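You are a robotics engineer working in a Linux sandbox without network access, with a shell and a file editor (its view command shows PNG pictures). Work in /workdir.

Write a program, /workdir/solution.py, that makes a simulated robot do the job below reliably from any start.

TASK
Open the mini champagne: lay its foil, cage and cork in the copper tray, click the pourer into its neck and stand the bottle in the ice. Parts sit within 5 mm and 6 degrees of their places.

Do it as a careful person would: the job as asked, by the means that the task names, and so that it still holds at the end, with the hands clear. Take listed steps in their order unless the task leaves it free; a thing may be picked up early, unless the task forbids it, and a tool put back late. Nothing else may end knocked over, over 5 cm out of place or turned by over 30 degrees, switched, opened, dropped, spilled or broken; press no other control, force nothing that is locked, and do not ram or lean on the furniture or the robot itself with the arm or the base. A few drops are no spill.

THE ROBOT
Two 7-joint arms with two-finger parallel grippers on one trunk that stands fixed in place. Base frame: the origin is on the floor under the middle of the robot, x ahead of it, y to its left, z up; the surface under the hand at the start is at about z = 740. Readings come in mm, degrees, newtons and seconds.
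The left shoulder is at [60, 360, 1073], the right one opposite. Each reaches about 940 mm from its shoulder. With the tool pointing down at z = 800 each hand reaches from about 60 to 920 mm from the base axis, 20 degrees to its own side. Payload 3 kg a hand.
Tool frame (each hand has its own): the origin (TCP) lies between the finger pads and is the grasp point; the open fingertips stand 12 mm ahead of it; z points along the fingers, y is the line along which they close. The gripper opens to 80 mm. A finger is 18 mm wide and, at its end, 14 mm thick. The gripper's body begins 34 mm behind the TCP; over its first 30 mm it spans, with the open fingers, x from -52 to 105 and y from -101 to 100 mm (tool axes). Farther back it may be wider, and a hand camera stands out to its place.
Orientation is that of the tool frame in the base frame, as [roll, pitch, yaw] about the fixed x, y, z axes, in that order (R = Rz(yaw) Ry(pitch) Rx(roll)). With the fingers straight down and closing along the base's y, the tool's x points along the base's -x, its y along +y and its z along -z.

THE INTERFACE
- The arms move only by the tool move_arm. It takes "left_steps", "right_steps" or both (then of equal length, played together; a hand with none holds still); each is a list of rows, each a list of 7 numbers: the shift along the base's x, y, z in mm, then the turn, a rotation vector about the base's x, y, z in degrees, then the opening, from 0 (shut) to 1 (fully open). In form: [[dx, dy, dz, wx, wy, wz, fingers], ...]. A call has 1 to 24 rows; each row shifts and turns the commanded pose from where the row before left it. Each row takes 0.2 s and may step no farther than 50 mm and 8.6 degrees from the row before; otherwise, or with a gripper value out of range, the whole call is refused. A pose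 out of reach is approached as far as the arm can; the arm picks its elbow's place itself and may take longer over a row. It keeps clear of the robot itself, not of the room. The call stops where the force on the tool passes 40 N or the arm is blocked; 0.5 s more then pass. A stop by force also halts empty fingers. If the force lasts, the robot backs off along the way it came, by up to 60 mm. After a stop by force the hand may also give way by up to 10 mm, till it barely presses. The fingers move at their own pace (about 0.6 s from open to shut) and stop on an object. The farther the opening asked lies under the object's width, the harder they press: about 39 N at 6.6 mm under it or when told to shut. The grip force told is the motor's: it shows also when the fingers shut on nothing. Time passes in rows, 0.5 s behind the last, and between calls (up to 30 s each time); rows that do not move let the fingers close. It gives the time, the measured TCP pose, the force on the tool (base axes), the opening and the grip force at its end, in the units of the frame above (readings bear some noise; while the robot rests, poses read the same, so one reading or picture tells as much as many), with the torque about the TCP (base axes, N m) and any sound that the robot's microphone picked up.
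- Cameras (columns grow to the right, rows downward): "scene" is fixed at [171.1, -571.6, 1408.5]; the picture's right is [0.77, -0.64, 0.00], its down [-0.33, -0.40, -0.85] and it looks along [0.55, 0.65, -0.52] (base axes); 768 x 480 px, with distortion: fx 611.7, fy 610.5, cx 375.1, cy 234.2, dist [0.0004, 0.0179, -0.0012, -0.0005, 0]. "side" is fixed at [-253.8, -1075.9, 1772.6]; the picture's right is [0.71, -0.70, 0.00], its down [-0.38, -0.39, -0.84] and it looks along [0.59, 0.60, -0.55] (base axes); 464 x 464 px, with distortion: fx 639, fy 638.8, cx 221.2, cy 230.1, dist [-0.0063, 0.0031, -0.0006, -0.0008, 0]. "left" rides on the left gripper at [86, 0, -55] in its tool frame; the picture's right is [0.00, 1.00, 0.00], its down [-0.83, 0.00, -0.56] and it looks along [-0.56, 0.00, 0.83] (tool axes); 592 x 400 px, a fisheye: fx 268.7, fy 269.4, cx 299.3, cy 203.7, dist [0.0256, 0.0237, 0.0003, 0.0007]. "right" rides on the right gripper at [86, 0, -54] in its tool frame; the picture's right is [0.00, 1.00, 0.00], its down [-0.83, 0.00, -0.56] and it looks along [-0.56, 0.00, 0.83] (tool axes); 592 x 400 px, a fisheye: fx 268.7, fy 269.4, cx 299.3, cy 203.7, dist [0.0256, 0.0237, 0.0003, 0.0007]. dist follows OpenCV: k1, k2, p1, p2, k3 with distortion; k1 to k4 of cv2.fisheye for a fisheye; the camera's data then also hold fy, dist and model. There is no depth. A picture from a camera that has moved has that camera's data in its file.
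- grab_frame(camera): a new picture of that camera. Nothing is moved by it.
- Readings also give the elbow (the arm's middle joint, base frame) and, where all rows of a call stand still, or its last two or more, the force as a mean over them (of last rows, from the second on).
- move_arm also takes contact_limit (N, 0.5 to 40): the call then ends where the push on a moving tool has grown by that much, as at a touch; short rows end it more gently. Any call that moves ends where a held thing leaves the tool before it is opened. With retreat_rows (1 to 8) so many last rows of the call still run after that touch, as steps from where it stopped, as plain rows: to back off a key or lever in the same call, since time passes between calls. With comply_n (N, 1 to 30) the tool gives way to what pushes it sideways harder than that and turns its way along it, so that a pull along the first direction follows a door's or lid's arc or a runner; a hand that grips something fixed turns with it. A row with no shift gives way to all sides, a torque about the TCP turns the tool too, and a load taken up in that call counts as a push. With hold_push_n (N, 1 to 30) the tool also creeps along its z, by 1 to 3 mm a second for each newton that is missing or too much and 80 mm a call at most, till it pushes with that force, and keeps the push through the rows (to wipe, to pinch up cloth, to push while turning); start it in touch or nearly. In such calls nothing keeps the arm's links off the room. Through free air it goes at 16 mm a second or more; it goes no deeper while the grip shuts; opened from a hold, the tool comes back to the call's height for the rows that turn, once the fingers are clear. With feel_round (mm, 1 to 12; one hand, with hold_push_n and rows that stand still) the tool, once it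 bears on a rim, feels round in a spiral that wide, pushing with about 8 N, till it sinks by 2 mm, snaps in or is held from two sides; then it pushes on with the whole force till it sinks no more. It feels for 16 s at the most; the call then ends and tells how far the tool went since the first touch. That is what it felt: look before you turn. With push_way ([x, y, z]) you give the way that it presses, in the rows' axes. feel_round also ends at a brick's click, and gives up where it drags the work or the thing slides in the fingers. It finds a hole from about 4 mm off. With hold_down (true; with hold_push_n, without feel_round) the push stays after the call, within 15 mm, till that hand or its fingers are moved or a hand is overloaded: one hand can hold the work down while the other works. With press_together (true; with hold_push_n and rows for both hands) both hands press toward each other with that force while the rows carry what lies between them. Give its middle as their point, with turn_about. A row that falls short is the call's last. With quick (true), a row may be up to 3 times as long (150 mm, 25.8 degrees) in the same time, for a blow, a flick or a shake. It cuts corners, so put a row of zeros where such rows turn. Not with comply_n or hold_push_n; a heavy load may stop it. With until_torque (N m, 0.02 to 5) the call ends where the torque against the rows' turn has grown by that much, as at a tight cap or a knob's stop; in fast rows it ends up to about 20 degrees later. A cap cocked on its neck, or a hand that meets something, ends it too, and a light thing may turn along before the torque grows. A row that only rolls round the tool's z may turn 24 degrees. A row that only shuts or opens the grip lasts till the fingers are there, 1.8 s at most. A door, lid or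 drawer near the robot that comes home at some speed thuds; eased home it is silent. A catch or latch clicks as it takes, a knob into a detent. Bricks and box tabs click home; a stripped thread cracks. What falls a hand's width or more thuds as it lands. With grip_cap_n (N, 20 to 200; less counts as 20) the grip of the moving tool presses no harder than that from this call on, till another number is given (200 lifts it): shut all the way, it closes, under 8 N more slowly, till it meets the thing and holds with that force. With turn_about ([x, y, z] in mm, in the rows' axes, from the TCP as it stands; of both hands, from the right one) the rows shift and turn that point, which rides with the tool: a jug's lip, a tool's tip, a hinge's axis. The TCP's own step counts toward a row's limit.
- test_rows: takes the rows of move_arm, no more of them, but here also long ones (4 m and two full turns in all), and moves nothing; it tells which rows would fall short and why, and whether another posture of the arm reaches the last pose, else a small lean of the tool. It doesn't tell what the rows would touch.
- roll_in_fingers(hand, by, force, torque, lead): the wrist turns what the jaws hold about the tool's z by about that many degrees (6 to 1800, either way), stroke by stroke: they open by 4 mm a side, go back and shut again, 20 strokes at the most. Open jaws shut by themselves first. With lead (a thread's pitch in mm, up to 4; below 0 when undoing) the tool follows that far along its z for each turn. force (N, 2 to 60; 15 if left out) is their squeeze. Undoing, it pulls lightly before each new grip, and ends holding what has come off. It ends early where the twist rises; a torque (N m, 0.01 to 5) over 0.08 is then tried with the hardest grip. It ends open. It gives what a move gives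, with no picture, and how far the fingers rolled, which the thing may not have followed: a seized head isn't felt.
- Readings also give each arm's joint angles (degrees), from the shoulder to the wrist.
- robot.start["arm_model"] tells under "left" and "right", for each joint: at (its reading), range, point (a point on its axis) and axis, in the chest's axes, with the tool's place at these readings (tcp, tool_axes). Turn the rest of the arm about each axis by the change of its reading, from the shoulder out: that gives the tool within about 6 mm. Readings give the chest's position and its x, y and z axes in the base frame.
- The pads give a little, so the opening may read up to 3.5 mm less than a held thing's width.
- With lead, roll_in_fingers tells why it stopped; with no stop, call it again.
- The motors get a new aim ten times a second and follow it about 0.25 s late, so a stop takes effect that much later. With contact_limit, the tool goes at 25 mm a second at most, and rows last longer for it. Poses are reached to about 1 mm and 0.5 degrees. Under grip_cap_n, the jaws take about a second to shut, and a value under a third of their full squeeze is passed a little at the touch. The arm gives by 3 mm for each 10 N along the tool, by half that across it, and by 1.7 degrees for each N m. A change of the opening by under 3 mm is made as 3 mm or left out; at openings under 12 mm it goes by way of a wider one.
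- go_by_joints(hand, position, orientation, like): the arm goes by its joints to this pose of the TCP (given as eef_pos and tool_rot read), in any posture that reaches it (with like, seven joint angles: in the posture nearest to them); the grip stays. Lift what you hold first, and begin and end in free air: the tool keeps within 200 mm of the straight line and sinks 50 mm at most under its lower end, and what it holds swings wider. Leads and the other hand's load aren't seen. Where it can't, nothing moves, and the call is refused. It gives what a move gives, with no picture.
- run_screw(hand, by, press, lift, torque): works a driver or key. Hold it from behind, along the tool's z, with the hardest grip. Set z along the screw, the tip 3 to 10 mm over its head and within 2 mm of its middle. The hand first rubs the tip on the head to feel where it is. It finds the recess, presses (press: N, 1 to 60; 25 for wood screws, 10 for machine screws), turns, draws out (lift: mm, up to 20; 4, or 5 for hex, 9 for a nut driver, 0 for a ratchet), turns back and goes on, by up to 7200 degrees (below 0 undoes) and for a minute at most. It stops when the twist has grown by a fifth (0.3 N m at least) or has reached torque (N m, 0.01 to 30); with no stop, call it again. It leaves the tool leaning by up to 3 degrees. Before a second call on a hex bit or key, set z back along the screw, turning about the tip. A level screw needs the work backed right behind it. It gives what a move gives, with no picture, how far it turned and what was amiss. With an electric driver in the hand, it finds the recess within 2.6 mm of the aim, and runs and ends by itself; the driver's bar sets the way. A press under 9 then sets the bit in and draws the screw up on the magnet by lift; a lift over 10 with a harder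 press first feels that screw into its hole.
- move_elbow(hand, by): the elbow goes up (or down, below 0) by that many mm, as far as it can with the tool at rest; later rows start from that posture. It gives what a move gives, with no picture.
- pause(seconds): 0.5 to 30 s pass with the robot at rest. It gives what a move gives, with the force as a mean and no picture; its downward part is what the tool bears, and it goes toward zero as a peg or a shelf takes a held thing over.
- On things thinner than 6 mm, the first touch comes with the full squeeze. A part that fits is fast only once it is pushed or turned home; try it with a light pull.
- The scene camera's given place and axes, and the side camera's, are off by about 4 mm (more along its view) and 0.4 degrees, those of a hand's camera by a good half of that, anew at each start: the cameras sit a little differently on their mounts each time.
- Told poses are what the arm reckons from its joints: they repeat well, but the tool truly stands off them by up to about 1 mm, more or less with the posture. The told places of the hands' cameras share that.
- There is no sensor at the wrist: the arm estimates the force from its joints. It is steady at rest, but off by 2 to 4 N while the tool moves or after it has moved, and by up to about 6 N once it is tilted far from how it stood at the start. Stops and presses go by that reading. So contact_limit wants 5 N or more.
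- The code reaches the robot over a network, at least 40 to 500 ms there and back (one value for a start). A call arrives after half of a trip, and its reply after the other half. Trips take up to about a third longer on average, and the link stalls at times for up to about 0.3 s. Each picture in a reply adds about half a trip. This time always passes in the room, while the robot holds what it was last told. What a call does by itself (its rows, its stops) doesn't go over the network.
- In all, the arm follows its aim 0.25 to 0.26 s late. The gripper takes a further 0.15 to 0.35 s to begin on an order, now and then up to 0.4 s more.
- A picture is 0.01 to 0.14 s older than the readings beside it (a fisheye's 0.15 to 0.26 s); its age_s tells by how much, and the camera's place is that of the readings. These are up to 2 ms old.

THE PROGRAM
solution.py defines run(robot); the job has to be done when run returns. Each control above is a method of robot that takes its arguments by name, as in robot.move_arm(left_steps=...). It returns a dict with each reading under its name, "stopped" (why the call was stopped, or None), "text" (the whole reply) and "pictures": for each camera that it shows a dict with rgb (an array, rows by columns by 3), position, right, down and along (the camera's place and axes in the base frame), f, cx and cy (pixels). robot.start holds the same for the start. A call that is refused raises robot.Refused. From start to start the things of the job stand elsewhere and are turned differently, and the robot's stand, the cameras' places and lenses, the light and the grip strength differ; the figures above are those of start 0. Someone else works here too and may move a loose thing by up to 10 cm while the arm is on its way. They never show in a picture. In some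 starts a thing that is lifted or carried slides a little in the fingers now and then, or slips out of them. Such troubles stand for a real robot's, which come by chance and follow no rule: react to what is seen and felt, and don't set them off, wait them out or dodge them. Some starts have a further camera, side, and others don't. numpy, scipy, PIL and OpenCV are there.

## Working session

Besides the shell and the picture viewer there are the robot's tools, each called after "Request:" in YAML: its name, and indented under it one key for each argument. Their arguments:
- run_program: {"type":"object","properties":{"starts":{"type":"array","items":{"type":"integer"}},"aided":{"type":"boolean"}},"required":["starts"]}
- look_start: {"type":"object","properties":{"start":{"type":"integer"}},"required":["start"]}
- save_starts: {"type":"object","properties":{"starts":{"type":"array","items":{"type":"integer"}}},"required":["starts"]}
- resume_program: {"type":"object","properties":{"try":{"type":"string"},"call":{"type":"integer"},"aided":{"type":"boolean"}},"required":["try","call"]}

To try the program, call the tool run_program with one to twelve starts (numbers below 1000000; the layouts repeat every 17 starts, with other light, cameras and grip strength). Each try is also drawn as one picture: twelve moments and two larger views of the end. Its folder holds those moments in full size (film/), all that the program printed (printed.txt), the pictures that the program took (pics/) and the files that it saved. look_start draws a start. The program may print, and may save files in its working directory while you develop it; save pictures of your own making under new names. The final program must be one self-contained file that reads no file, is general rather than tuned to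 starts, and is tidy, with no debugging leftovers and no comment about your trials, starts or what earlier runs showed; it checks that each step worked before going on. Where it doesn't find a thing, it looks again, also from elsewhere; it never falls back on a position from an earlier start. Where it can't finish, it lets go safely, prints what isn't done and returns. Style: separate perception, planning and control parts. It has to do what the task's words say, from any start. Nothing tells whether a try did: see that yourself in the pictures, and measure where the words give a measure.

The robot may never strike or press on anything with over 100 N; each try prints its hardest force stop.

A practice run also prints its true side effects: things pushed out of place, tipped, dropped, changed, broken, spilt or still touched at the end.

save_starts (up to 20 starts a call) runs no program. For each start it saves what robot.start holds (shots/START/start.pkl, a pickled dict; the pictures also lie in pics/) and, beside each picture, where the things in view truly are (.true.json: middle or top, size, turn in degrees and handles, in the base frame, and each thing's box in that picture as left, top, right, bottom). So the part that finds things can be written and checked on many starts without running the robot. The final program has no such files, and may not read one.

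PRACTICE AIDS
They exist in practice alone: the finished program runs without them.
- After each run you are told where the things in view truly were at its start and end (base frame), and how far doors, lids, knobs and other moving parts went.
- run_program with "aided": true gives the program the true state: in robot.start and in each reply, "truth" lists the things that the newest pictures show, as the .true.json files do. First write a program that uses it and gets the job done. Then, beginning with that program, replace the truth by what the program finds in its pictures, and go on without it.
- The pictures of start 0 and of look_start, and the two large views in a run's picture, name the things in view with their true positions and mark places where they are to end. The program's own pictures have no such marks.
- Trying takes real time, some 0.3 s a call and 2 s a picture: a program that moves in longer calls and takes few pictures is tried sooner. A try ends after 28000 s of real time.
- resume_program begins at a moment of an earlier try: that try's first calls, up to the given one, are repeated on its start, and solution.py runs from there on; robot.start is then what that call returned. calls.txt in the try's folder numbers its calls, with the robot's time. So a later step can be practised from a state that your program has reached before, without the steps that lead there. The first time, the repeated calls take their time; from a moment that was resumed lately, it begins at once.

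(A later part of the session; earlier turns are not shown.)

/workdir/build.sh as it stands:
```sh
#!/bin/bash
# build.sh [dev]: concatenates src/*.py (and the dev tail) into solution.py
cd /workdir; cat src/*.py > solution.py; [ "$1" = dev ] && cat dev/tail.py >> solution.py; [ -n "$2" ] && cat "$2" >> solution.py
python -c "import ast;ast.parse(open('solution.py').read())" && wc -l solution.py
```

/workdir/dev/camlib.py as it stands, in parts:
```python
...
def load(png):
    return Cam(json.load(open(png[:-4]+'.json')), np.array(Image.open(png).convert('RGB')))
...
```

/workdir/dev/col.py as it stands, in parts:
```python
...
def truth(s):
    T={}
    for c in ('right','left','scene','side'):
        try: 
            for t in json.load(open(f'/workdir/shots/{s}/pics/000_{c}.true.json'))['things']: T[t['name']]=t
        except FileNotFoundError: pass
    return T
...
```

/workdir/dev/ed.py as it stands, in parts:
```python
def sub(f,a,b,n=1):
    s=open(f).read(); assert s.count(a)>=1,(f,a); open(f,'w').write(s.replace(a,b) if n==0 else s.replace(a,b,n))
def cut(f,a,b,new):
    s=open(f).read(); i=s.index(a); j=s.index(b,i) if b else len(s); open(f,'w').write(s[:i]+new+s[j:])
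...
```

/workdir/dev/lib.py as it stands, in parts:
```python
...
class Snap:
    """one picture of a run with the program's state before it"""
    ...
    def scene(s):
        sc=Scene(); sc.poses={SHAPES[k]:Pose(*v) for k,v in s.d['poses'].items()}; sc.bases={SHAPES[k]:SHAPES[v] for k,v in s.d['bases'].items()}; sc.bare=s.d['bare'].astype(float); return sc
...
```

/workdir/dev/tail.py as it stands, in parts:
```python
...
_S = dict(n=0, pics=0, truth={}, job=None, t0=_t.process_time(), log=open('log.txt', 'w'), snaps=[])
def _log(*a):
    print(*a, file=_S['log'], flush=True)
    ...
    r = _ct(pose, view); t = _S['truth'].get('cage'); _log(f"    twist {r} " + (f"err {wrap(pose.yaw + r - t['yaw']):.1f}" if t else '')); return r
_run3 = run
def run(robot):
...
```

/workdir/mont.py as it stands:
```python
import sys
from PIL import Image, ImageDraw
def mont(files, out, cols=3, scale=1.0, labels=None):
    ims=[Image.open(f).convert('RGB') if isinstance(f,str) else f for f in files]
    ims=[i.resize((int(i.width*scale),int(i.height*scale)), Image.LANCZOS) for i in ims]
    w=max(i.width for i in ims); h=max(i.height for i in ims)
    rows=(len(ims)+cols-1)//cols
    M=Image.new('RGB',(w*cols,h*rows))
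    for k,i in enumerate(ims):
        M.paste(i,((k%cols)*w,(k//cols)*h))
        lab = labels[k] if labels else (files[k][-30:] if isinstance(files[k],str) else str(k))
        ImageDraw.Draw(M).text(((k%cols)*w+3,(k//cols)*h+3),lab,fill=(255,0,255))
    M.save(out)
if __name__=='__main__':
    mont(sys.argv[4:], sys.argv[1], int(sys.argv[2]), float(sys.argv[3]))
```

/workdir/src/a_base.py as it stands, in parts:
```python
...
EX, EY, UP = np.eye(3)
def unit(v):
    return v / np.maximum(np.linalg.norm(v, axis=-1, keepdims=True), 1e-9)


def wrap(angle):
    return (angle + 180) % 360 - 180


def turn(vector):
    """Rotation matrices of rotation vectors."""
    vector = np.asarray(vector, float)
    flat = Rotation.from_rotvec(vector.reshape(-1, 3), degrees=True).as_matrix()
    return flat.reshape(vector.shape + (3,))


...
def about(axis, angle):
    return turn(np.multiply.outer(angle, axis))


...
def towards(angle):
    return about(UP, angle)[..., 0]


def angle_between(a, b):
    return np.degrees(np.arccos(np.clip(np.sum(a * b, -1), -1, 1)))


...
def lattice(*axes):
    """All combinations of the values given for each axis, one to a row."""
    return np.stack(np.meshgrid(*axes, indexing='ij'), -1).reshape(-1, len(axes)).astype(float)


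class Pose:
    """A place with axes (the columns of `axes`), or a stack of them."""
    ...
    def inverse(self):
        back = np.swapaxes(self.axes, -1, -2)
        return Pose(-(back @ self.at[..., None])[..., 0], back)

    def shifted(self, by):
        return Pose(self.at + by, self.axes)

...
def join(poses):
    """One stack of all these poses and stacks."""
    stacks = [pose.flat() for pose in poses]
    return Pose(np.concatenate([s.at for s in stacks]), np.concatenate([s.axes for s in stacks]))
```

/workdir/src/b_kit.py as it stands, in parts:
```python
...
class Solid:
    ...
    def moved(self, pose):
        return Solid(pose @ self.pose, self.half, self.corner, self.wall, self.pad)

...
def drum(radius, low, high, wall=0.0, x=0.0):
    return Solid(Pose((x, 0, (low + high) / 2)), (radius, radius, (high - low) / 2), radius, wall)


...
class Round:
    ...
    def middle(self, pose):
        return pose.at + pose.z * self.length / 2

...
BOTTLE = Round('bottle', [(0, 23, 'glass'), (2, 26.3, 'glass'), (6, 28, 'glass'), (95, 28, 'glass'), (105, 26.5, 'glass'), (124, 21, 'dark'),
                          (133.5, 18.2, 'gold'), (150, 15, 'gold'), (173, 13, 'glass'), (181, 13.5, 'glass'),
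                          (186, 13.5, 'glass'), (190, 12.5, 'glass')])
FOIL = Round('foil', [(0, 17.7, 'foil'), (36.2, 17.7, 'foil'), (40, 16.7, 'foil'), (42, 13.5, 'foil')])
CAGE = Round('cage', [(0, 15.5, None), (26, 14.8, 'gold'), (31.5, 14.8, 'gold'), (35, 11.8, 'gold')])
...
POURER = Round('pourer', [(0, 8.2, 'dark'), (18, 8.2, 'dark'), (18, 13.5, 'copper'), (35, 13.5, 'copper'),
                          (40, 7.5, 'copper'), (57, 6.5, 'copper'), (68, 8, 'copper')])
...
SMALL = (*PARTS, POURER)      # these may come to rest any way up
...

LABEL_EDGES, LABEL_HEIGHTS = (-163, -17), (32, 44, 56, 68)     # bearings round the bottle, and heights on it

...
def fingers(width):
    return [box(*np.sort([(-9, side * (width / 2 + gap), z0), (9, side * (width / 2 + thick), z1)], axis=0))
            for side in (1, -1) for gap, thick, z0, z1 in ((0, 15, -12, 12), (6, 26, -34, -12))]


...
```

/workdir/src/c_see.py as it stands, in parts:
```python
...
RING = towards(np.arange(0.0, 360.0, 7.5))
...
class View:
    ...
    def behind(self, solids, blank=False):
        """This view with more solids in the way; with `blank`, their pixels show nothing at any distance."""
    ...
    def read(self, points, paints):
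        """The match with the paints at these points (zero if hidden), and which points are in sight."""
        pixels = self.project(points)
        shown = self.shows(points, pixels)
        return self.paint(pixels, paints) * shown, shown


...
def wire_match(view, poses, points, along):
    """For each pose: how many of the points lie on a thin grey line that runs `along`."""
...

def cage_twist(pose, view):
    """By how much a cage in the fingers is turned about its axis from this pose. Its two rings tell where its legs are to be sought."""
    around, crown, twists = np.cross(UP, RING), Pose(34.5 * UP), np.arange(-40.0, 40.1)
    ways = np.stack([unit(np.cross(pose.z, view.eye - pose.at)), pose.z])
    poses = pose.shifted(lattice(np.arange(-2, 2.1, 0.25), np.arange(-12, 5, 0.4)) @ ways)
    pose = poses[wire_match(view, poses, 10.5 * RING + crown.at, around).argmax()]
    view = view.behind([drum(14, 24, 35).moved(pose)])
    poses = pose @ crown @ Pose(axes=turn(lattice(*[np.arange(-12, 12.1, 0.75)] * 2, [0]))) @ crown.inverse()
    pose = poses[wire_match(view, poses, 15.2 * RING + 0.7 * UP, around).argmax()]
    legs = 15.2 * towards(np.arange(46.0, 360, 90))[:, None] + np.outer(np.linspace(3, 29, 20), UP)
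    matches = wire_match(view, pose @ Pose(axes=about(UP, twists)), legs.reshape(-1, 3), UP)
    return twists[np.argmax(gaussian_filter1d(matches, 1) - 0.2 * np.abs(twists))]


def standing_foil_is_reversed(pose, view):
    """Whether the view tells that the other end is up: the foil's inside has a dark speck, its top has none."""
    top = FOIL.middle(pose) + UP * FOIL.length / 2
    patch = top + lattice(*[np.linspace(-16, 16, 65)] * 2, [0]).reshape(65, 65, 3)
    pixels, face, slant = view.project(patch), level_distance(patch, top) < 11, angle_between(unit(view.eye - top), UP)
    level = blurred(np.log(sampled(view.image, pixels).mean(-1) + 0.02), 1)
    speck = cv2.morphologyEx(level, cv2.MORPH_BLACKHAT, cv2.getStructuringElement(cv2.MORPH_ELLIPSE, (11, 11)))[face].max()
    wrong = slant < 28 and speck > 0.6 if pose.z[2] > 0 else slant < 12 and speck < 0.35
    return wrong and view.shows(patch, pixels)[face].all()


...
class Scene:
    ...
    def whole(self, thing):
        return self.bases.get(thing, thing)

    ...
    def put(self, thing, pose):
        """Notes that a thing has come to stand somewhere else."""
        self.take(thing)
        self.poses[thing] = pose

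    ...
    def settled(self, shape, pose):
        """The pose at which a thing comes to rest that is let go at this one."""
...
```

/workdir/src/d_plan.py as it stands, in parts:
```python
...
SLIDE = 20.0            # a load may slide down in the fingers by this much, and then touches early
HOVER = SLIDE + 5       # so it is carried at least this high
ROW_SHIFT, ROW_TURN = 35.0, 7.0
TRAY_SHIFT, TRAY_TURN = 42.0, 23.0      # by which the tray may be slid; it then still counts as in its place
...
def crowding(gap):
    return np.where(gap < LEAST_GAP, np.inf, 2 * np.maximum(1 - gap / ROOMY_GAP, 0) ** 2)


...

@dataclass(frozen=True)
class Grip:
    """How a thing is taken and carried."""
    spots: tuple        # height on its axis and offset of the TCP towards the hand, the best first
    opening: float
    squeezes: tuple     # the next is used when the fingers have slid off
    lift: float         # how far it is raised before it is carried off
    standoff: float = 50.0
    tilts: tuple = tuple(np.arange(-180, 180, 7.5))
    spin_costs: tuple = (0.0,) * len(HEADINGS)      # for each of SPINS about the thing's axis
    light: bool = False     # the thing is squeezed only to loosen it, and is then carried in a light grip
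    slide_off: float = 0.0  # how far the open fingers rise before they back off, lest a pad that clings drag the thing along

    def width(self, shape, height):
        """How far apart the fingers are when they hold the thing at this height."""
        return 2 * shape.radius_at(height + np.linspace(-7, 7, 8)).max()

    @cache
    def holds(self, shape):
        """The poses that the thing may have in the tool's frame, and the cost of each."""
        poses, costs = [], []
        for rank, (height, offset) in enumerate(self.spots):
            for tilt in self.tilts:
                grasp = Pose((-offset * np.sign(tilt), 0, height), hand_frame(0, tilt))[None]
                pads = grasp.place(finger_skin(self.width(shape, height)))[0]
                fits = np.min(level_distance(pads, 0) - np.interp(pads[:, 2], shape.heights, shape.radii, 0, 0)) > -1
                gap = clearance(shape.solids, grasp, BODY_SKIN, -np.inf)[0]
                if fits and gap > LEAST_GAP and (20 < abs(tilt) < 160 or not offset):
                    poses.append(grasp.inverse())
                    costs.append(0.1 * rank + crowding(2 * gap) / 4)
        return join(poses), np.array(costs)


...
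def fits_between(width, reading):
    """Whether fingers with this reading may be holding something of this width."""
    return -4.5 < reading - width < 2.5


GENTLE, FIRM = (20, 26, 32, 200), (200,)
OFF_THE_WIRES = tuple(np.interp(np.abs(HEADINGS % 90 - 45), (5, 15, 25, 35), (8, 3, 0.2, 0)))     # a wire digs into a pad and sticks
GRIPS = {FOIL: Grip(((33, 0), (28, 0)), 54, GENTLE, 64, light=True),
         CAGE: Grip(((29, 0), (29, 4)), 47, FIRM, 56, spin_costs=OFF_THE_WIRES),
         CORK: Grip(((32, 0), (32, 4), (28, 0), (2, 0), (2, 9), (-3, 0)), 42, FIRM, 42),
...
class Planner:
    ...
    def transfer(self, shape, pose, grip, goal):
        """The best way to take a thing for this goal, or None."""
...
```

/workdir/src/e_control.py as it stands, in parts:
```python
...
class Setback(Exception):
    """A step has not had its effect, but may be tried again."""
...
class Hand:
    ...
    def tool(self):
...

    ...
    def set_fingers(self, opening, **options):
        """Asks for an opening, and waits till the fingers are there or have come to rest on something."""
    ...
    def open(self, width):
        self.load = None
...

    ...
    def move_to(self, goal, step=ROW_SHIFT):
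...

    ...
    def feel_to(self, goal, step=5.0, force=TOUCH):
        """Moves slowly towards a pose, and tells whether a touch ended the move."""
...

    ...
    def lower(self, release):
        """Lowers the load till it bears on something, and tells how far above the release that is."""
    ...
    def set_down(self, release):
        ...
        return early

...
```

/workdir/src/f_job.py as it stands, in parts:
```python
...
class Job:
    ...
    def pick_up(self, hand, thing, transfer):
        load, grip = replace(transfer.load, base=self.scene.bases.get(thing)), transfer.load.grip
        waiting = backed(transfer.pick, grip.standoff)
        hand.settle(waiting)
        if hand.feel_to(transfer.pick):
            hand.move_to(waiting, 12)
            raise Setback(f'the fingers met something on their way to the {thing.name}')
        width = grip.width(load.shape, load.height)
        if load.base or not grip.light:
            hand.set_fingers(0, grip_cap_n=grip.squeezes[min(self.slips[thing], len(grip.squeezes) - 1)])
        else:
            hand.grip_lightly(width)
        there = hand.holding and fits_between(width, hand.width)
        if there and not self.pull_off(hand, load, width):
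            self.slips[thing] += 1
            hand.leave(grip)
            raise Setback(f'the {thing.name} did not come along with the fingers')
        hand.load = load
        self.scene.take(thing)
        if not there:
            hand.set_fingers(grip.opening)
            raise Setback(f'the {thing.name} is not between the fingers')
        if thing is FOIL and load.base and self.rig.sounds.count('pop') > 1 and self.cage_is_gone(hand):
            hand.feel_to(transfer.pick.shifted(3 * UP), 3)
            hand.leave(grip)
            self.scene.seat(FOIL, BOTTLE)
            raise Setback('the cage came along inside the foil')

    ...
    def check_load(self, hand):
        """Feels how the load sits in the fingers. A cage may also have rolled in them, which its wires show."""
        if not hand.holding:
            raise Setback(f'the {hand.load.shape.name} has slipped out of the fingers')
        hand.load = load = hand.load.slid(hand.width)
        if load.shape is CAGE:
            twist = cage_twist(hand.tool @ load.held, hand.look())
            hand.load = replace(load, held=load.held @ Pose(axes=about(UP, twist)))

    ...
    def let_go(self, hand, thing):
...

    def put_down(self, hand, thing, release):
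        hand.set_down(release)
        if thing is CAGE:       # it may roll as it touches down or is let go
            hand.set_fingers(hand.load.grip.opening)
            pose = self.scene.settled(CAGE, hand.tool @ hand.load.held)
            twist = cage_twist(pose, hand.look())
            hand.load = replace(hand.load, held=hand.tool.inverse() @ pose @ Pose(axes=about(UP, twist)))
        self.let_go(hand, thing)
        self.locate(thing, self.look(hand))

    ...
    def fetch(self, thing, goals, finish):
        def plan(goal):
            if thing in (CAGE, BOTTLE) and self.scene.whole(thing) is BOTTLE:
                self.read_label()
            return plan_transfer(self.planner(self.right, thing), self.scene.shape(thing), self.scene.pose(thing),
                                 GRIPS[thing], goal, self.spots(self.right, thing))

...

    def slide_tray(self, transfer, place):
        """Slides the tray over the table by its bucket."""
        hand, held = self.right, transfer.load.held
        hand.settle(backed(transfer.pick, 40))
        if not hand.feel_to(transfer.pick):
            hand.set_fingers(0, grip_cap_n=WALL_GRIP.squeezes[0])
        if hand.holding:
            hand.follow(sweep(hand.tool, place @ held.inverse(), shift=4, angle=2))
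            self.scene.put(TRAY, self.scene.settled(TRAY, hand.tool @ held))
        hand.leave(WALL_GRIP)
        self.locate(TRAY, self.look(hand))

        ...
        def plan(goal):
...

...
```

```bash
cd /workdir/dev; export OMP_NUM_THREADS=1 OPENBLAS_NUM_THREADS=1; cat > k3.py <<'E'
from lib import *
D=pickle.load(open('/tmp/cages.pkl','rb'))
def curve(pose,view):
    around, twists = np.cross(UP, RING), np.arange(-40.0, 40.1)
    poses = pose.shifted(lattice(*[np.arange(-2.5,2.6,0.25)]*2,[0]))
    under=view.behind([drum(14, 24, 35).moved(pose)])
    pose = poses[(wire_match(view, poses, 10.5 * RING + 34.5*UP, around)+wire_match(under, poses, 15.2 * RING + 0.7 * UP, around)).argmax()]
    legs = 15.2 * towards(np.arange(46.0, 360, 90))[:, None] + np.outer(np.linspace(3, 29, 20), UP)
    return twists, gaussian_filter1d(wire_match(under, pose @ Pose(axes=about(UP, twists)), legs.reshape(-1, 3), UP),1)
R=[]
for run,pic,held,t,d,st in D:
    if held: continue
    s=Snap(d,st); sc=s.scene(); p=sc.settled(CAGE,s.tool@s.held); e=wrap(p.yaw-s.truth['cage']['yaw']); p=p@Pose(axes=about(UP,-e))
    out=[]
    for off in (0,-2,2,-9,9,18):
        tw,m=curve(p@Pose(axes=about(UP,off)),s.view); k=np.argmax(m-0.2*abs(tw)); r=m[k]/m[abs(tw)<=3].max(); out.append(f"{tw[k]+off:3.0f}/{r:.1f}"); R.append((off,tw[k]+off,r))
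    print(run[1],pic,t,' | '.join(out))
R=np.array(R)
for thr in (1.3,1.5,1.7,2):
    print(thr,'false',np.mean(R[abs(R[:,0])<3,2]>thr).round(2),'caught',np.mean((R[abs(R[:,0])>3,2]>thr)).round(2),'right',np.mean((R[abs(R[:,0])>3,2]>thr)&(abs(R[abs(R[:,0])>3,1])<5)).round(2))
E
python k3.py
```

```text
156 18 -15   2/1.0 |   2/1.1 |   2/1.0 |   2/5.3 |   2/2.8 |   2/4.7
156 25 -15   1/1.0 |   1/1.0 |   0/1.0 |   1/3.1 |   0/3.4 |   1/3.6
156 35 -15   3/1.0 |   3/1.3 |   3/1.0 |   3/4.4 |   3/2.1 |   3/3.8
158 18 -15   2/1.0 |   2/1.0 |   2/1.0 |   2/2.0 |   2/2.4 |   1/4.1
158 24 -15   1/1.0 |   1/1.0 |   1/1.0 |   1/1.9 |   1/2.6 |   1/3.4
158 30 -15   1/1.0 |   1/1.0 |   1/1.0 |   1/2.6 |   1/3.5 |   1/5.1
159 15 0  -1/1.0 |  -2/1.0 |  -1/1.0 |  -2/1.8 |  -1/1.2 |  -2/2.4
159 20 0  -2/1.0 |  -2/1.0 |  -1/1.0 |  -2/1.7 |  -2/2.0 |  -1/1.7
159 25 15   8/1.1 |  -3/1.0 |   8/1.4 |  -3/1.4 |   9/1.0 |  11/1.5
159 34 -15   0/1.0 |   0/1.0 |   0/1.0 |   0/2.0 |   0/4.9 |   0/4.6
159 43 -30  -1/1.0 |  -1/1.0 |  -1/1.0 |  -1/1.6 |  -1/2.1 |  -1/2.9
159 50 -30  -1/1.0 |  -1/1.0 |  -1/1.0 |  -1/1.7 |  -1/1.4 |  -1/1.9
159 57 -30  -2/1.0 |  -1/1.0 |  -2/1.1 |  -2/1.7 |  -2/1.5 |  28/1.7
159 64 -30  -1/1.0 |  -1/1.0 |  -1/1.0 |  -1/3.4 |  -1/2.4 |  -1/4.4
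159 71 -30  -2/1.0 |  -2/1.0 |  -2/1.0 |  -2/1.5 |  22/2.1 |  22/1.0
159 78 -38   1/1.0 |   1/1.0 |   2/1.0 |   1/1.6 |   2/1.8 |   2/3.1
162 18 -8   1/1.0 |   1/1.0 |   2/1.0 |   1/1.8 |   2/2.0 |   2/2.7
162 24 -23   2/1.0 |   2/1.0 |   2/1.0 |   2/3.9 |   2/2.6 |   2/3.5
162 31 -15   2/1.0 |   2/1.0 |   2/1.0 |  -7/1.0 |   2/2.2 |   3/2.9
163 15 -15   0/1.0 |  -1/1.0 |   0/1.0 |  -1/2.6 |   0/3.1 |   0/3.9
163 20 -14   0/1.0 |   0/1.0 |  -1/1.0 |   0/4.1 |  -1/3.7 |  -1/4.7
163 25 -15   0/1.0 |   0/1.0 |   0/1.0 |   1/4.1 |   0/3.4 |   0/3.8
164 14 0   0/1.0 |   0/1.0 |   2/1.0 |   0/1.9 |   2/1.5 |   0/2.6
164 25 -38  -1/1.0 |  -1/1.0 |  -1/1.0 |  -1/1.3 |  -1/1.6 |  -1/1.3
164 32 22  11/1.8 |  10/1.3 |   4/1.0 |  10/1.3 |   9/1.0 |   4/4.4
164 39 -30   0/1.0 |   0/1.0 |   1/1.0 |   0/1.6 |   1/1.4 |   1/2.0
164 48 -30  -1/1.0 |  -2/1.0 |  -1/1.0 |  -2/1.3 |  -1/1.2 |  -1/1.8
164 55 -38  -1/1.0 |  -1/1.0 |  -1/1.0 |  -1/1.3 |  -1/1.2 |  14/1.0
164 64 -30  -1/1.0 |  -1/1.0 |  -1/1.0 |  -1/1.3 |  -1/2.0 |  -1/2.1
167 18 -15   0/1.0 |   0/1.0 |   2/1.0 |   0/2.6 |   0/3.7 |   2/3.4
167 23 -30  -2/1.0 |  -2/1.0 |  -2/1.1 |  -2/1.7 |  -2/1.5 |  -2/5.8
167 30 -15  -2/1.0 |   0/1.0 |   0/1.0 |   0/2.5 |   0/1.8 |   0/2.2
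175 14 -15  -1/1.0 |  -2/1.0 |  -2/1.0 |  -2/1.8 |  -2/3.1 |  -2/6.8
175 19 -15   5/1.1 |   7/1.2 |   5/1.0 |   7/3.4 |   9/1.0 |   6/2.0
175 28 -15  -1/1.0 |  -1/1.0 |   1/1.0 |   0/1.8 |   1/4.5 |   0/5.3
1.3 false 0.02 caught 0.9 right 0.84
1.5 false 0.01 caught 0.8 right 0.76
1.7 false 0.01 caught 0.71 right 0.68
2 false 0.0 caught 0.57 right 0.54
```

```bash
cd /workdir/dev; export OMP_NUM_THREADS=1 OPENBLAS_NUM_THREADS=1; sed -i 's/^R=\[\]/raise SystemExit/' k3.py; cat > k4.py <<'E'
try: exec(open('k3.py').read())
except SystemExit: pass
for run,pic,held,t,d,st in D:
    if not held or t>-20: continue
    s=Snap(d,st); p=s.tool@s.held; e=wrap(p.yaw-s.truth['cage']['yaw']); p=p@Pose(axes=about(UP,-e))
    out=[]
    for off in (0,-9,9):
        q=p@Pose(axes=about(UP,off)); tw,m=curve(q,s.view); k=np.argmax(m-0.2*abs(tw)); out.append(f"{tw[k]+off:3.0f}({m[k]:.0f}) old {cage_twist(q,s.view)+off:3.0f}")
    print(run[1],pic,t,' | '.join(out), round(angle_between(unit(s.view.eye-CAGE.middle(p)),p.z)))
E
python k4.py
```

```text
159 40 -30  -1(19) old  -2 |  -2(16) old  -1 |  -2(16) old  -2 27
159 42 -30  -1(15) old   0 |  -1(15) old  -1 |  -1(15) old  -1 27
159 49 -30  -1(10) old  -2 |  -2(10) old  -2 |   7(11) old   7 27
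159 56 -30   0(10) old   8 |  -6(11) old  -7 |   9(11) old   9 27
159 63 -30  -2(11) old  -2 |  -9(11) old  -3 |   8(11) old  -2 27
159 70 -30  -6(9) old  -7 |  -7(9) old  -9 |   9(9) old   7 27
159 77 -38   5(10) old  -9 |  -8(9) old -10 |   5(10) old  15 20
162 23 -23   0(30) old   0 |   0(30) old   0 |   0(30) old   0 32
164 18 -38  11(19) old  22 |  11(19) old  13 |  13(20) old  13 18
164 20 -37  22(18) old  23 |  22(18) old   9 |  22(18) old  22 18
164 22 -38  11(14) old  -3 |  11(14) old  -4 |  11(14) old  10 18
164 24 -37  11(19) old   1 |  11(19) old   0 |  11(19) old   3 18
164 38 -30   0(23) old   0 |   0(23) old   1 |   0(23) old   0 25
164 45 -30  -1(19) old   0 |  -1(19) old  -1 |  -1(19) old   2 25
164 47 -30  -2(18) old  -2 |  -2(18) old  -2 |   0(19) old  -2 25
164 54 -37   8(13) old   8 |  -9(11) old  -9 |   8(13) old   8 18
164 61 -30   1(22) old  -1 |   1(22) old  -1 |   1(22) old   0 24
164 63 -30   0(21) old  -1 |  -1(21) old  -1 |   0(21) old  -1 24
167 22 -30  -3(25) old  -2 |  -3(25) old  -3 |  -3(25) old  -3 23
```

```bash
cd /workdir/dev; cat ed.py; cat > e_.py <<'E'
from ed import *
cut(S,'def cage_twist(pose, view):','def standing_foil_is_reversed','''def ring_match(view, poses, radius, height):
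    return wire_match(view, poses, radius * RING + height * UP, np.cross(UP, RING))


def best_twist(view, pose):
    """The turn about its axis at which a cage's legs match the view, and how many times better than near zero."""
    legs = CAGE_RADIUS * towards(CAGE_LEGS)[:, None] + np.outer(np.linspace(3, 29, 20), UP)
    twists = np.arange(-40.0, 40.1)
    matches = gaussian_filter1d(wire_match(view, pose @ Pose(axes=about(UP, twists)), legs.reshape(-1, 3), UP), 1)
    best = np.argmax(matches - 0.2 * np.abs(twists))
    return twists[best], matches[best] / (matches[np.abs(twists) <= 3].max() + 1e-6)


def held_cage_twist(pose, view):
    """By how much a cage in the fingers is turned from this pose. Its two rings tell where its legs are."""
    if angle_between(unit(view.eye - CAGE.middle(pose)), pose.z) < 22:     # the cap hides the legs
        return 0.0
    ways = np.stack([unit(np.cross(pose.z, view.eye - pose.at)), pose.z])
    poses = pose.shifted(lattice(np.arange(-2, 2.1, 0.25), np.arange(-12, 5, 0.4)) @ ways)
    pose = poses[ring_match(view, poses, *CAGE_CROWN).argmax()]
    view, crown = view.behind([CAGE_CAP.moved(pose)]), Pose(CAGE_CROWN[1] * UP)
    poses = pose @ crown @ Pose(axes=turn(lattice(*[np.arange(-12, 12.1, 0.75)] * 2, [0]))) @ crown.inverse()
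    return best_twist(view, poses[ring_match(view, poses, *CAGE_FOOT).argmax()])[0]


def standing_cage_twist(pose, view):
    """By how much a cage that has been let go is turned. Its wires are dim there, so only a plain case counts."""
    poses = pose.shifted(lattice(*[np.arange(-2.5, 2.6, 0.25)] * 2, [0]))
    below = view.behind([CAGE_CAP.moved(pose)])
    pose = poses[np.argmax(ring_match(view, poses, *CAGE_CROWN) + ring_match(below, poses, *CAGE_FOOT))]
    twist, gain = best_twist(below, pose)
    return twist if gain > 1.5 else 0.0


''')
sub(K,'''LABEL_EDGES, LABEL_HEIGHTS''','''# The cage's wires: the bearings of its legs, and the radius and height of its two rings.
CAGE_LEGS, CAGE_FOOT, CAGE_CROWN = np.arange(46.0, 360, 90), (15.2, 0.7), (10.5, 34.5)
CAGE_CAP = drum(14, 24, 35)

LABEL_EDGES, LABEL_HEIGHTS''')
sub(S,'CAGE_RADIUS * towards','CAGE_FOOT[0] * towards')
sub(J,'twist = cage_twist(hand.tool @ load.held','twist = held_cage_twist(hand.tool @ load.held')
sub(J,'twist = cage_twist(pose','twist = standing_cage_twist(pose')
# poor tilts
sub(P,'''    light: bool = False ''','''    blind_tilts: tuple = (0, 0)     # between these, the camera cannot tell how the thing is turned
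    slide: float = SLIDE
    light: bool = False ''')
sub(P,"costs.append(0.1 * rank + crowding(2 * gap) / 4)","costs.append(0.1 * rank + crowding(2 * gap) / 4 + (self.blind_tilts[0] < tilt < self.blind_tilts[1]))")
sub(P,"spin_costs=OFF_THE_WIRES)","spin_costs=OFF_THE_WIRES, blind_tilts=(-85, -26))")
E
python e_.py; cd ..; grep -n "SLIDE\|HOVER" src/*.py | cut -c1-190
```

```text
def sub(f,a,b,n=1):
    s=open(f).read(); assert s.count(a)>=1,(f,a); open(f,'w').write(s.replace(a,b) if n==0 else s.replace(a,b,n))
def cut(f,a,b,new):
    s=open(f).read(); i=s.index(a); j=s.index(b,i) if b else len(s); open(f,'w').write(s[:i]+new+s[j:])
A,K,S,P,C,J=['/workdir/src/'+n+'.py' for n in ('a_base','b_kit','c_see','d_plan','e_control','f_job')]
src/d_plan.py:10:SLIDE = 20.0            # a load may slide down in the fingers by this much, and then touches early
src/d_plan.py:11:HOVER = SLIDE + 5       # so it is carried at least this high
src/d_plan.py:197:    slide: float = SLIDE
src/d_plan.py:243:         BOTTLE: Grip(((166, 0),), 54, FIRM, HOVER, standoff=70)}
src/d_plan.py:246:BODY_GRIP = Grip(((83, 1),), FULL_OPENING, FIRM, HOVER, standoff=75, tilts=(-90,), slide_off=35)
src/d_plan.py:266:        sunk = join([tools, tools.shifted(-SLIDE / 2 * UP)])
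src/d_plan.py:660:    return free_spin(Pose(AREA[spots]), costs[spots], HOVER)
src/d_plan.py:676:    return free_spin(join([shape.resting(spot, axes, TABLE) for spot in spots for axes in ways]), 0, HOVER)
src/d_plan.py:682:        return Goal(IN_TRAY[thing][None], costs, TRAY.bucket_top - TRAY.well_floor + HOVER, TRAY)
src/d_plan.py:701:            stand = Goal(standing, planner.onward(shape, grip, standing, goal), HOVER)
src/d_plan.py:709:            yield free_spin(lying_at(shape, spot, 90), costs, HOVER)
src/d_plan.py:721:        clear = (free_spin(lying_at(shape, spot, shape.tilts[0])[::3], 0, HOVER) for spot in spots)
src/e_control.py:179:        if self.tool.at[2] < release.at[2] + SLIDE + 3 or not self.feel_to(release.shifted((SLIDE + 2) * UP)):
src/e_control.py:188:        if (early := self.lower(release)) > SLIDE:
src/f_job.py:382:            if short > SLIDE or (short > 12 and not self.right.feel_round()):
```

```bash
cd /workdir/dev; cat > e_.py <<'E'
from ed import *
sub(P,"    slide: float = SLIDE\n","")
cut(P,"SLIDE = 20.0","ROW_SHIFT, ROW_TURN","")
sub(P,'''@dataclass(frozen=True)
class Grip:''','''def most_slide(shape):
    """How far a load may slide down in the fingers. It then touches down early."""
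    return 20.0 if shape in SMALL else 32.0


def hover(shape):
    """How high a load is carried at the least."""
    return most_slide(shape) + 5


@dataclass(frozen=True)
class Grip:''')
sub(P,"54, FIRM, HOVER, standoff=70","54, FIRM, hover(BOTTLE), standoff=70")
sub(P,"FIRM, HOVER, standoff=75","FIRM, hover(BOTTLE), standoff=75")
sub(P,"tools.shifted(-SLIDE / 2 * UP)","tools.shifted((10 - most_slide(self.shape)) * UP)")
sub(P,"costs[spots], HOVER)","costs[spots], hover(BOTTLE))")
sub(P,"TRAY.well_floor + HOVER","TRAY.well_floor + hover(BOTTLE)")
sub(P,"HOVER","hover(shape)",0)
sub(C,'''        if self.tool.at[2] < release.at[2] + SLIDE + 3 or not self.feel_to(release.shifted((SLIDE + 2) * UP)):
''','''        slow = release.shifted((most_slide(self.load.shape) + 2) * UP)
        if self.tool.at[2] < slow.at[2] + 1 or not self.feel_to(slow):
''')
sub(C,'''        if (early := self.lower(release)) > SLIDE:
''','''        start, early = self.tool, self.lower(release)
        if early > most_slide(self.load.shape):
            self.move_to(start, 10)
''')
sub(J,"if short > SLIDE or","if short > most_slide(POURER) or")
sub(J,'''        there = hand.holding and fits_between(width, hand.width)
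''','''        gripped = hand.width
        there = hand.holding and fits_between(width, gripped)
''')
sub(J,'''        if thing is FOIL and load.base and self.rig''','''        if thing is BOTTLE and hand.width < gripped - 0.9 and self.slips[thing] < 2:
            self.slips[thing] += 1
            hand.set_down(transfer.pick)
            self.let_go(hand, thing)
            raise Setback('the bottle slid down in the fingers')
        if thing is FOIL and load.base and self.rig''')
sub(J,'''        def plan(goal):
            if thing in (CAGE''','''        def plan(goal):
            if self.left.holding and BOTTLE in (self.scene.whole(thing), goal.anchor):
                self.steady_bottle()
            if thing in (CAGE''')
sub(J,'''    def slide_tray(self''','''    def steady_bottle(self):
        """Feels whether the bottle still stands on the table: a pull on its top may have drawn it up through the fingers."""
        hand, start = self.left, self.left.tool
        if hand.lower(start.shifted(-25 * UP)) < 21.5:
            hand.set_fingers(hand.width + 6)
            self.scene.put(BOTTLE, self.scene.pose(BOTTLE))
        hand.move_to(start, 5)
        if not hand.holding:
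            hand.set_fingers(0)

    def slide_tray(self''')
E
python e_.py; cd ..; grep -n "_ct\b\|cage_twist" dev/tail.py
```

```text
89:_ct = cage_twist
90:def cage_twist(pose, view):
91:    r = _ct(pose, view); t = _S['truth'].get('cage'); _log(f"    twist {r} " + (f"err {wrap(pose.yaw + r - t['yaw']):.1f}" if t else '')); return r
```

```bash
cd /workdir/dev; cat > e_.py <<'E'
from ed import *
sub(J,"hand.lower(start.shifted(-25 * UP)) < 21.5","hand.lower(start.shifted(-15 * UP)) < 11.5")
sub(J,"self.slips[thing] < 2:","self.slips[thing] < 3:")
T='/workdir/dev/tail.py'
cut(T,"_ct = cage_twist","_run3 = run",'''def _tw(f, name):
    def g(pose, view):
        r = f(pose, view); t = _S['truth'].get('cage'); _log(f"    {name} {r} " + (f"err {wrap(pose.yaw + r - t['yaw']):.1f}" if t else '')); return r
    return g
held_cage_twist, standing_cage_twist = _tw(held_cage_twist, 'twist'), _tw(standing_cage_twist, 'twist standing')
''')
E
python e_.py; cd ..; ./build.sh; awk 'length>120' solution.py | wc -l; awk 'length>130' solution.py | wc -l;  awk 'length>140' solution.py | wc -l; python -m pyflakes solution.py 2>&1 | head; python -m black --version 2>&1 | head -1; python - <<'E'
import ast,re,collections
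src=open('/workdir/solution.py').read(); t=ast.parse(src)
names=collections.Counter(re.findall(r'\w+',src))
for n in ast.walk(t):
    if isinstance(n,(ast.FunctionDef,ast.ClassDef)) and names[n.name]<2: print('unused def',n.name)
    if isinstance(n,ast.Name) and isinstance(n.ctx,ast.Store) and names[n.id]<2: print('unused var',n.id)
    if isinstance(n,ast.Attribute) and isinstance(n.ctx,ast.Store) and names[n.attr]<2: print('unused attr',n.attr)
    if isinstance(n,ast.alias) and names[n.asname or n.name.split('.')[0]]<2: print('unused import',n.name)
    if isinstance(n,ast.FunctionDef):
        used={m.id for m in ast.walk(n) if isinstance(m,ast.Name) and isinstance(m.ctx,ast.Load)}
        for a in n.args.args:
            if a.arg not in used and a.arg!='self': print('unused arg',n.name,a.arg)
        for m in ast.walk(n):
            if isinstance(m,ast.Name) and isinstance(m.ctx,ast.Store) and m.id not in used and m.id!='_': print('unused local',n.name,m.id)
E
```

```text
2406 solution.py
62
19
4
python3.13: No module named pyflakes
python3.13: No module named black
unused def run
unused def __getitem__
unused def __len__
unused def __matmul__
unused arg probes eye
unused arg outline pose
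unused arg outline eye
unused arg width height
unused arg holds shape
```

```bash
cd /workdir; cp solution.py /tmp/before.py; for f in src/*.py; do awk -v f=${f:4:1} 'length>120{print f":"FNR": "$0}' $f; done
```

```text
b:94: BOTTLE = Round('bottle', [(0, 23, 'glass'), (2, 26.3, 'glass'), (6, 28, 'glass'), (95, 28, 'glass'), (105, 26.5, 'glass'), (124, 21, 'dark'),
b:122:     solids = [Solid(Pose(153 * slope + 6 * EY, about(EX, -30)), (half_width, 8, 153)), box((-half_width, 0, 0), (half_width, 193, 12))]
b:150:              for h0, h1, r0, r1, paint in zip(shape.heights, shape.heights[1:], shape.radii, shape.radii[1:], shape.paints)
b:154:         radii, paint = max(((np.interp(span, band[:2], band[2:4]), band[4]) for band in bands if band[0] < np.mean(span) < band[1]),
c:64:         blocks = (np.dstack(np.meshgrid(*[np.arange(1.5, n + 1, 4) for n in self.size], indexing='ij')) - self.centre) / self.focal
c:118:             sums += np.array(view.read(points, paints)) @ np.stack([wanted / wanted.sum(), (1 - wanted) / (1 - wanted).sum()], 1)
c:152:             slopes, strength, extent, crease = map(np.concatenate, zip(*[self.edges(variants, view, offsets, blur) for view in views]))
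c:161:         return posed(change), extent @ (mass > 0.3) / max(extent @ (1 - 0.55 * crease), 15)    # creases often do not show
c:164:         """For each outline point: how the variants move it, the edge strength across it, its length in the picture, and whether it is a crease."""
c:177:         contrast = np.linalg.norm(gaussian_filter1d(sampled(view.image, profile), max(1.4, blur / 1.5), axis=1, order=1), axis=2)
c:181:         extent = np.linalg.norm(ahead, axis=1) * np.linalg.norm(places[shown] - view.eye, axis=1) / (0.2 * view.focal[0])
c:257:                         edges.append((way * radius + UP * height, unit(way * slant[0] + UP * slant[1]), way * out[i] + UP * up[i], paints[i]))
c:261:                     creased = sign > 0 and out[i] * up[other] - up[i] * out[other] > 0.22 and PAINTS[paints[i]] in METALS
c:264:                         edges.append((RING[k] * radius + UP * height, np.cross(UP, RING[k]), RING[k] * away[0] + UP * away[1], paint))
c:279:     return [(start + (end - start) * (i + 0.5) / count, unit(end - start), np.array(outward, float), PAINTS.index(paint))
c:304:                                     ((6.8, 48.6, -5.2), (-7.8, 48.6, -5.2), EY), ((-8.8, 47.6, -5.2), (-8.8, 41.5, -5.2), -UP)):
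c:315:     inner, outer = (sampled(view.image, view.project(guesses.place(points + side * outward))).mean(-1) + 0.02 for side in (-0.9, 0.9))
c:338:                  ('dark', 0): (self.track + 20 * self.normals)[1::8], ('copper', 0): (self.track + 12 * self.normals + 9 * UP)[::8]}
c:339:         self.marks = [(point, PAINTS.index(paint), wanted) for (paint, wanted), points in marks.items() for point in points]
c:354:                 edges.append((points[keep], np.cross(UP, normals)[keep], sign * normals[keep], np.zeros(keep.sum(), int)))
c:368:     face = [(x * EX + up * slope, PAINTS.index('busy'), 1) for x, up in lattice(np.linspace(-170, 170, 6), (50, 130, 210))]
c:458:     speck = cv2.morphologyEx(level, cv2.MORPH_BLACKHAT, cv2.getStructuringElement(cv2.MORPH_ELLIPSE, (11, 11)))[face].max()
c:482:     return [shape.resting(middles[:, None], axes, ground[:, None]).flat() for axes in (np.eye(3)[None], HEAD_DOWN[None], lying)]
c:511:         things = [t for t in (*self.poses, *self.bases) if self.whole(t) in self.poses and not {t, self.whole(t)} & {*without}]
c:536:         return shape.resting(centre, about(unit(np.cross(UP, pose.z)), rest - tilt) @ pose.axes, self.ground(centre[None])[0])
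c:539:         """How far the farther end of a thing is from its place. The tray is measured in the same views, so that their errors cancel."""
c:559:         return TABLE + np.select([off < TRAY.well_radius - 8, off < TRAY.bucket_radius - 8, in_tray], [TRAY.well_floor, TRAY.ice, TRAY.floor])
c:611:         return appearance_of(self.shape(thing)).search(known.shifted(lattice(*[(0, -5, 5, -10, 10)] * 2, [0])), views, 5, swing)
c:648:         """Poses from which to search for a thing: a stack for each way that it may rest, with the turn to try round them."""
c:666:         """Looks for a thing anywhere in the views. False if it is not seen; a small one has to be seen from two places."""
d:8: BERTHS = 113.0, 78.0    # the robot keeps the centres of a wrist and a flange this far from the balls that cover the other arm
d:119:                  (points[..., 2, :] * 0.8 + self.shoulder * 0.2, 65), (wrist + 300 * back, 65), (wrist + 215 * back, 62),
d:173:     return list(Pose(a.at + np.outer(share, b.at - a.at), about(UP, share * spin) @ a.axes @ turn(np.outer(share, rest))))
d:206:     slide_off: float = 0.0  # how far the open fingers rise before they back off, lest a pad that clings drag the thing along
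d:224:                     costs.append(0.1 * rank + crowding(2 * gap) / 4 + (self.blind_tilts[0] < tilt < self.blind_tilts[1]))
d:235:         grasps = join([Pose((-offset, 0, height), about(EX, self.tilts) @ hand_frame(0, 90)) for height, offset in self.spots])
d:245: OFF_THE_WIRES = tuple(np.interp(np.abs(HEADINGS % 90 - 45), (5, 15, 25, 35), (8, 3, 0.2, 0)))     # a wire digs into a pad and sticks
d:254: WALL_GRIP = Grip(((80, 46),), 52, FIRM, 0, standoff=110, tilts=(-30, -15, 0, 15, 30))     # across the bucket's wall and the ice
d:393:         return (np.linalg.norm(tools.at - straight, axis=1).max() < 170 and tools.at[:, 2].min() > straight[:, 2].min() - 35
d:398:         """Postures by which the arm can swing from one posture to the other, or None; so many stops between are tried."""
d:402:         stops = first + chance.uniform(-0.1, 1.1, (1500, 1)) * (last - first) + chance.normal(0, (30, 15, 8, 15, 20, 15, 15), (1500, 7))
d:421:         for height, back in ((220, 0), (280, 0), (280, 70), (160, 0), (340, 70), (220, 100), (340, 150), (280, -70), (0, 0)):
d:491:         return tools, costs + leaning[:, None, None] + 1.5 * unseen, postures, np.tile(np.arange(len(places)), len(variants))
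d:501:         after = np.array([np.min(placing + np.roll(goal.costs[sites], spin, 1)[..., None], (0, 1)) for spin in range(count)])
d:546:                 cost = costs[k] + max(reach_cost, lift_cost, self.carriage(raised, lifted, places[j[k]], load, goal.rise)[0]) / 2
d:580:         lever = (TRAY.bearing_radius * arc + np.cross(start - picks.at, end - start)[:, 2]) / np.hypot(level_distance(start, end), arc)
d:584:             slide, _ = self.follow(postures[k], sweep(picks[k], ends[k]) + sweep(ends[k], backed(ends[k], WALL_GRIP.standoff)), width)
d:589:         """A posture from which the camera sees the target: from one of `fronts`, and away from the places already used."""
d:622:     """How hard it is for an arm to put the parts into the tray at this pose; under 1 if it has many good ways for each."""
d:690:     return Goal(IN_TRAY[thing][None], costs, TRAY.bucket_top + 4, TRAY, tuple((0, lean) for lean in (-6, 6, -12, 12, -18, 18, -23, 23)))
e:22:     return np.degrees([np.arctan2(-rest[1, 2], rest[1, 1]), np.arctan2(-rest[2, 0], rest[0, 0])]).tolist() + [float(yaw)]
f:8: SURVEY_POINTS = np.array([(x, y, TABLE) for x, y in ((650, 0), (400, -50), (650, -300), (650, 220), (850, -100), (400, -330), (400, 200))])
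f:89:         """Looks for a thing from one place after another, first round where it was last seen. Returns the view that shows it."""
f:96:                 self.travel(self.right, self.planner(self.right).lookout(target, distance, [view.eye for view in views], fronts))
f:147:         """Brings the hand before a thing, and returns the transfer that `plan` makes for where it is seen from there."""
f:156:             if self.scene.pose(thing).near(expected, 5, 8) and hand.tool.near(backed(pick, transfer.load.grip.standoff), 25, 12):
f:205:         """Lifts a thing off its seat. One that would be crushed is let drop back once it is loose, and is taken again lightly."""
f:256:         """Carries the load to its aim or, if there is no way there, to the table. Returns which, and the pose for letting it go."""
f:331:         """Feels whether the bottle still stands on the table: a pull on its top may have drawn it up through the fingers."""
f:372:             return self.planner(hand, BOTTLE).transfer(self.scene.shape(BOTTLE), self.scene.pose(BOTTLE), BODY_GRIP, goal)
f:375:             if hand.set_down(release) > 3 or hand.load.height > BODY_GRIP.spots[0][0] + 5:      # it has slid in the fingers
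f:394:             if thing is BOTTLE or thing not in self.scene.poses:    # a part that lies somewhere does not hold up the rest
```

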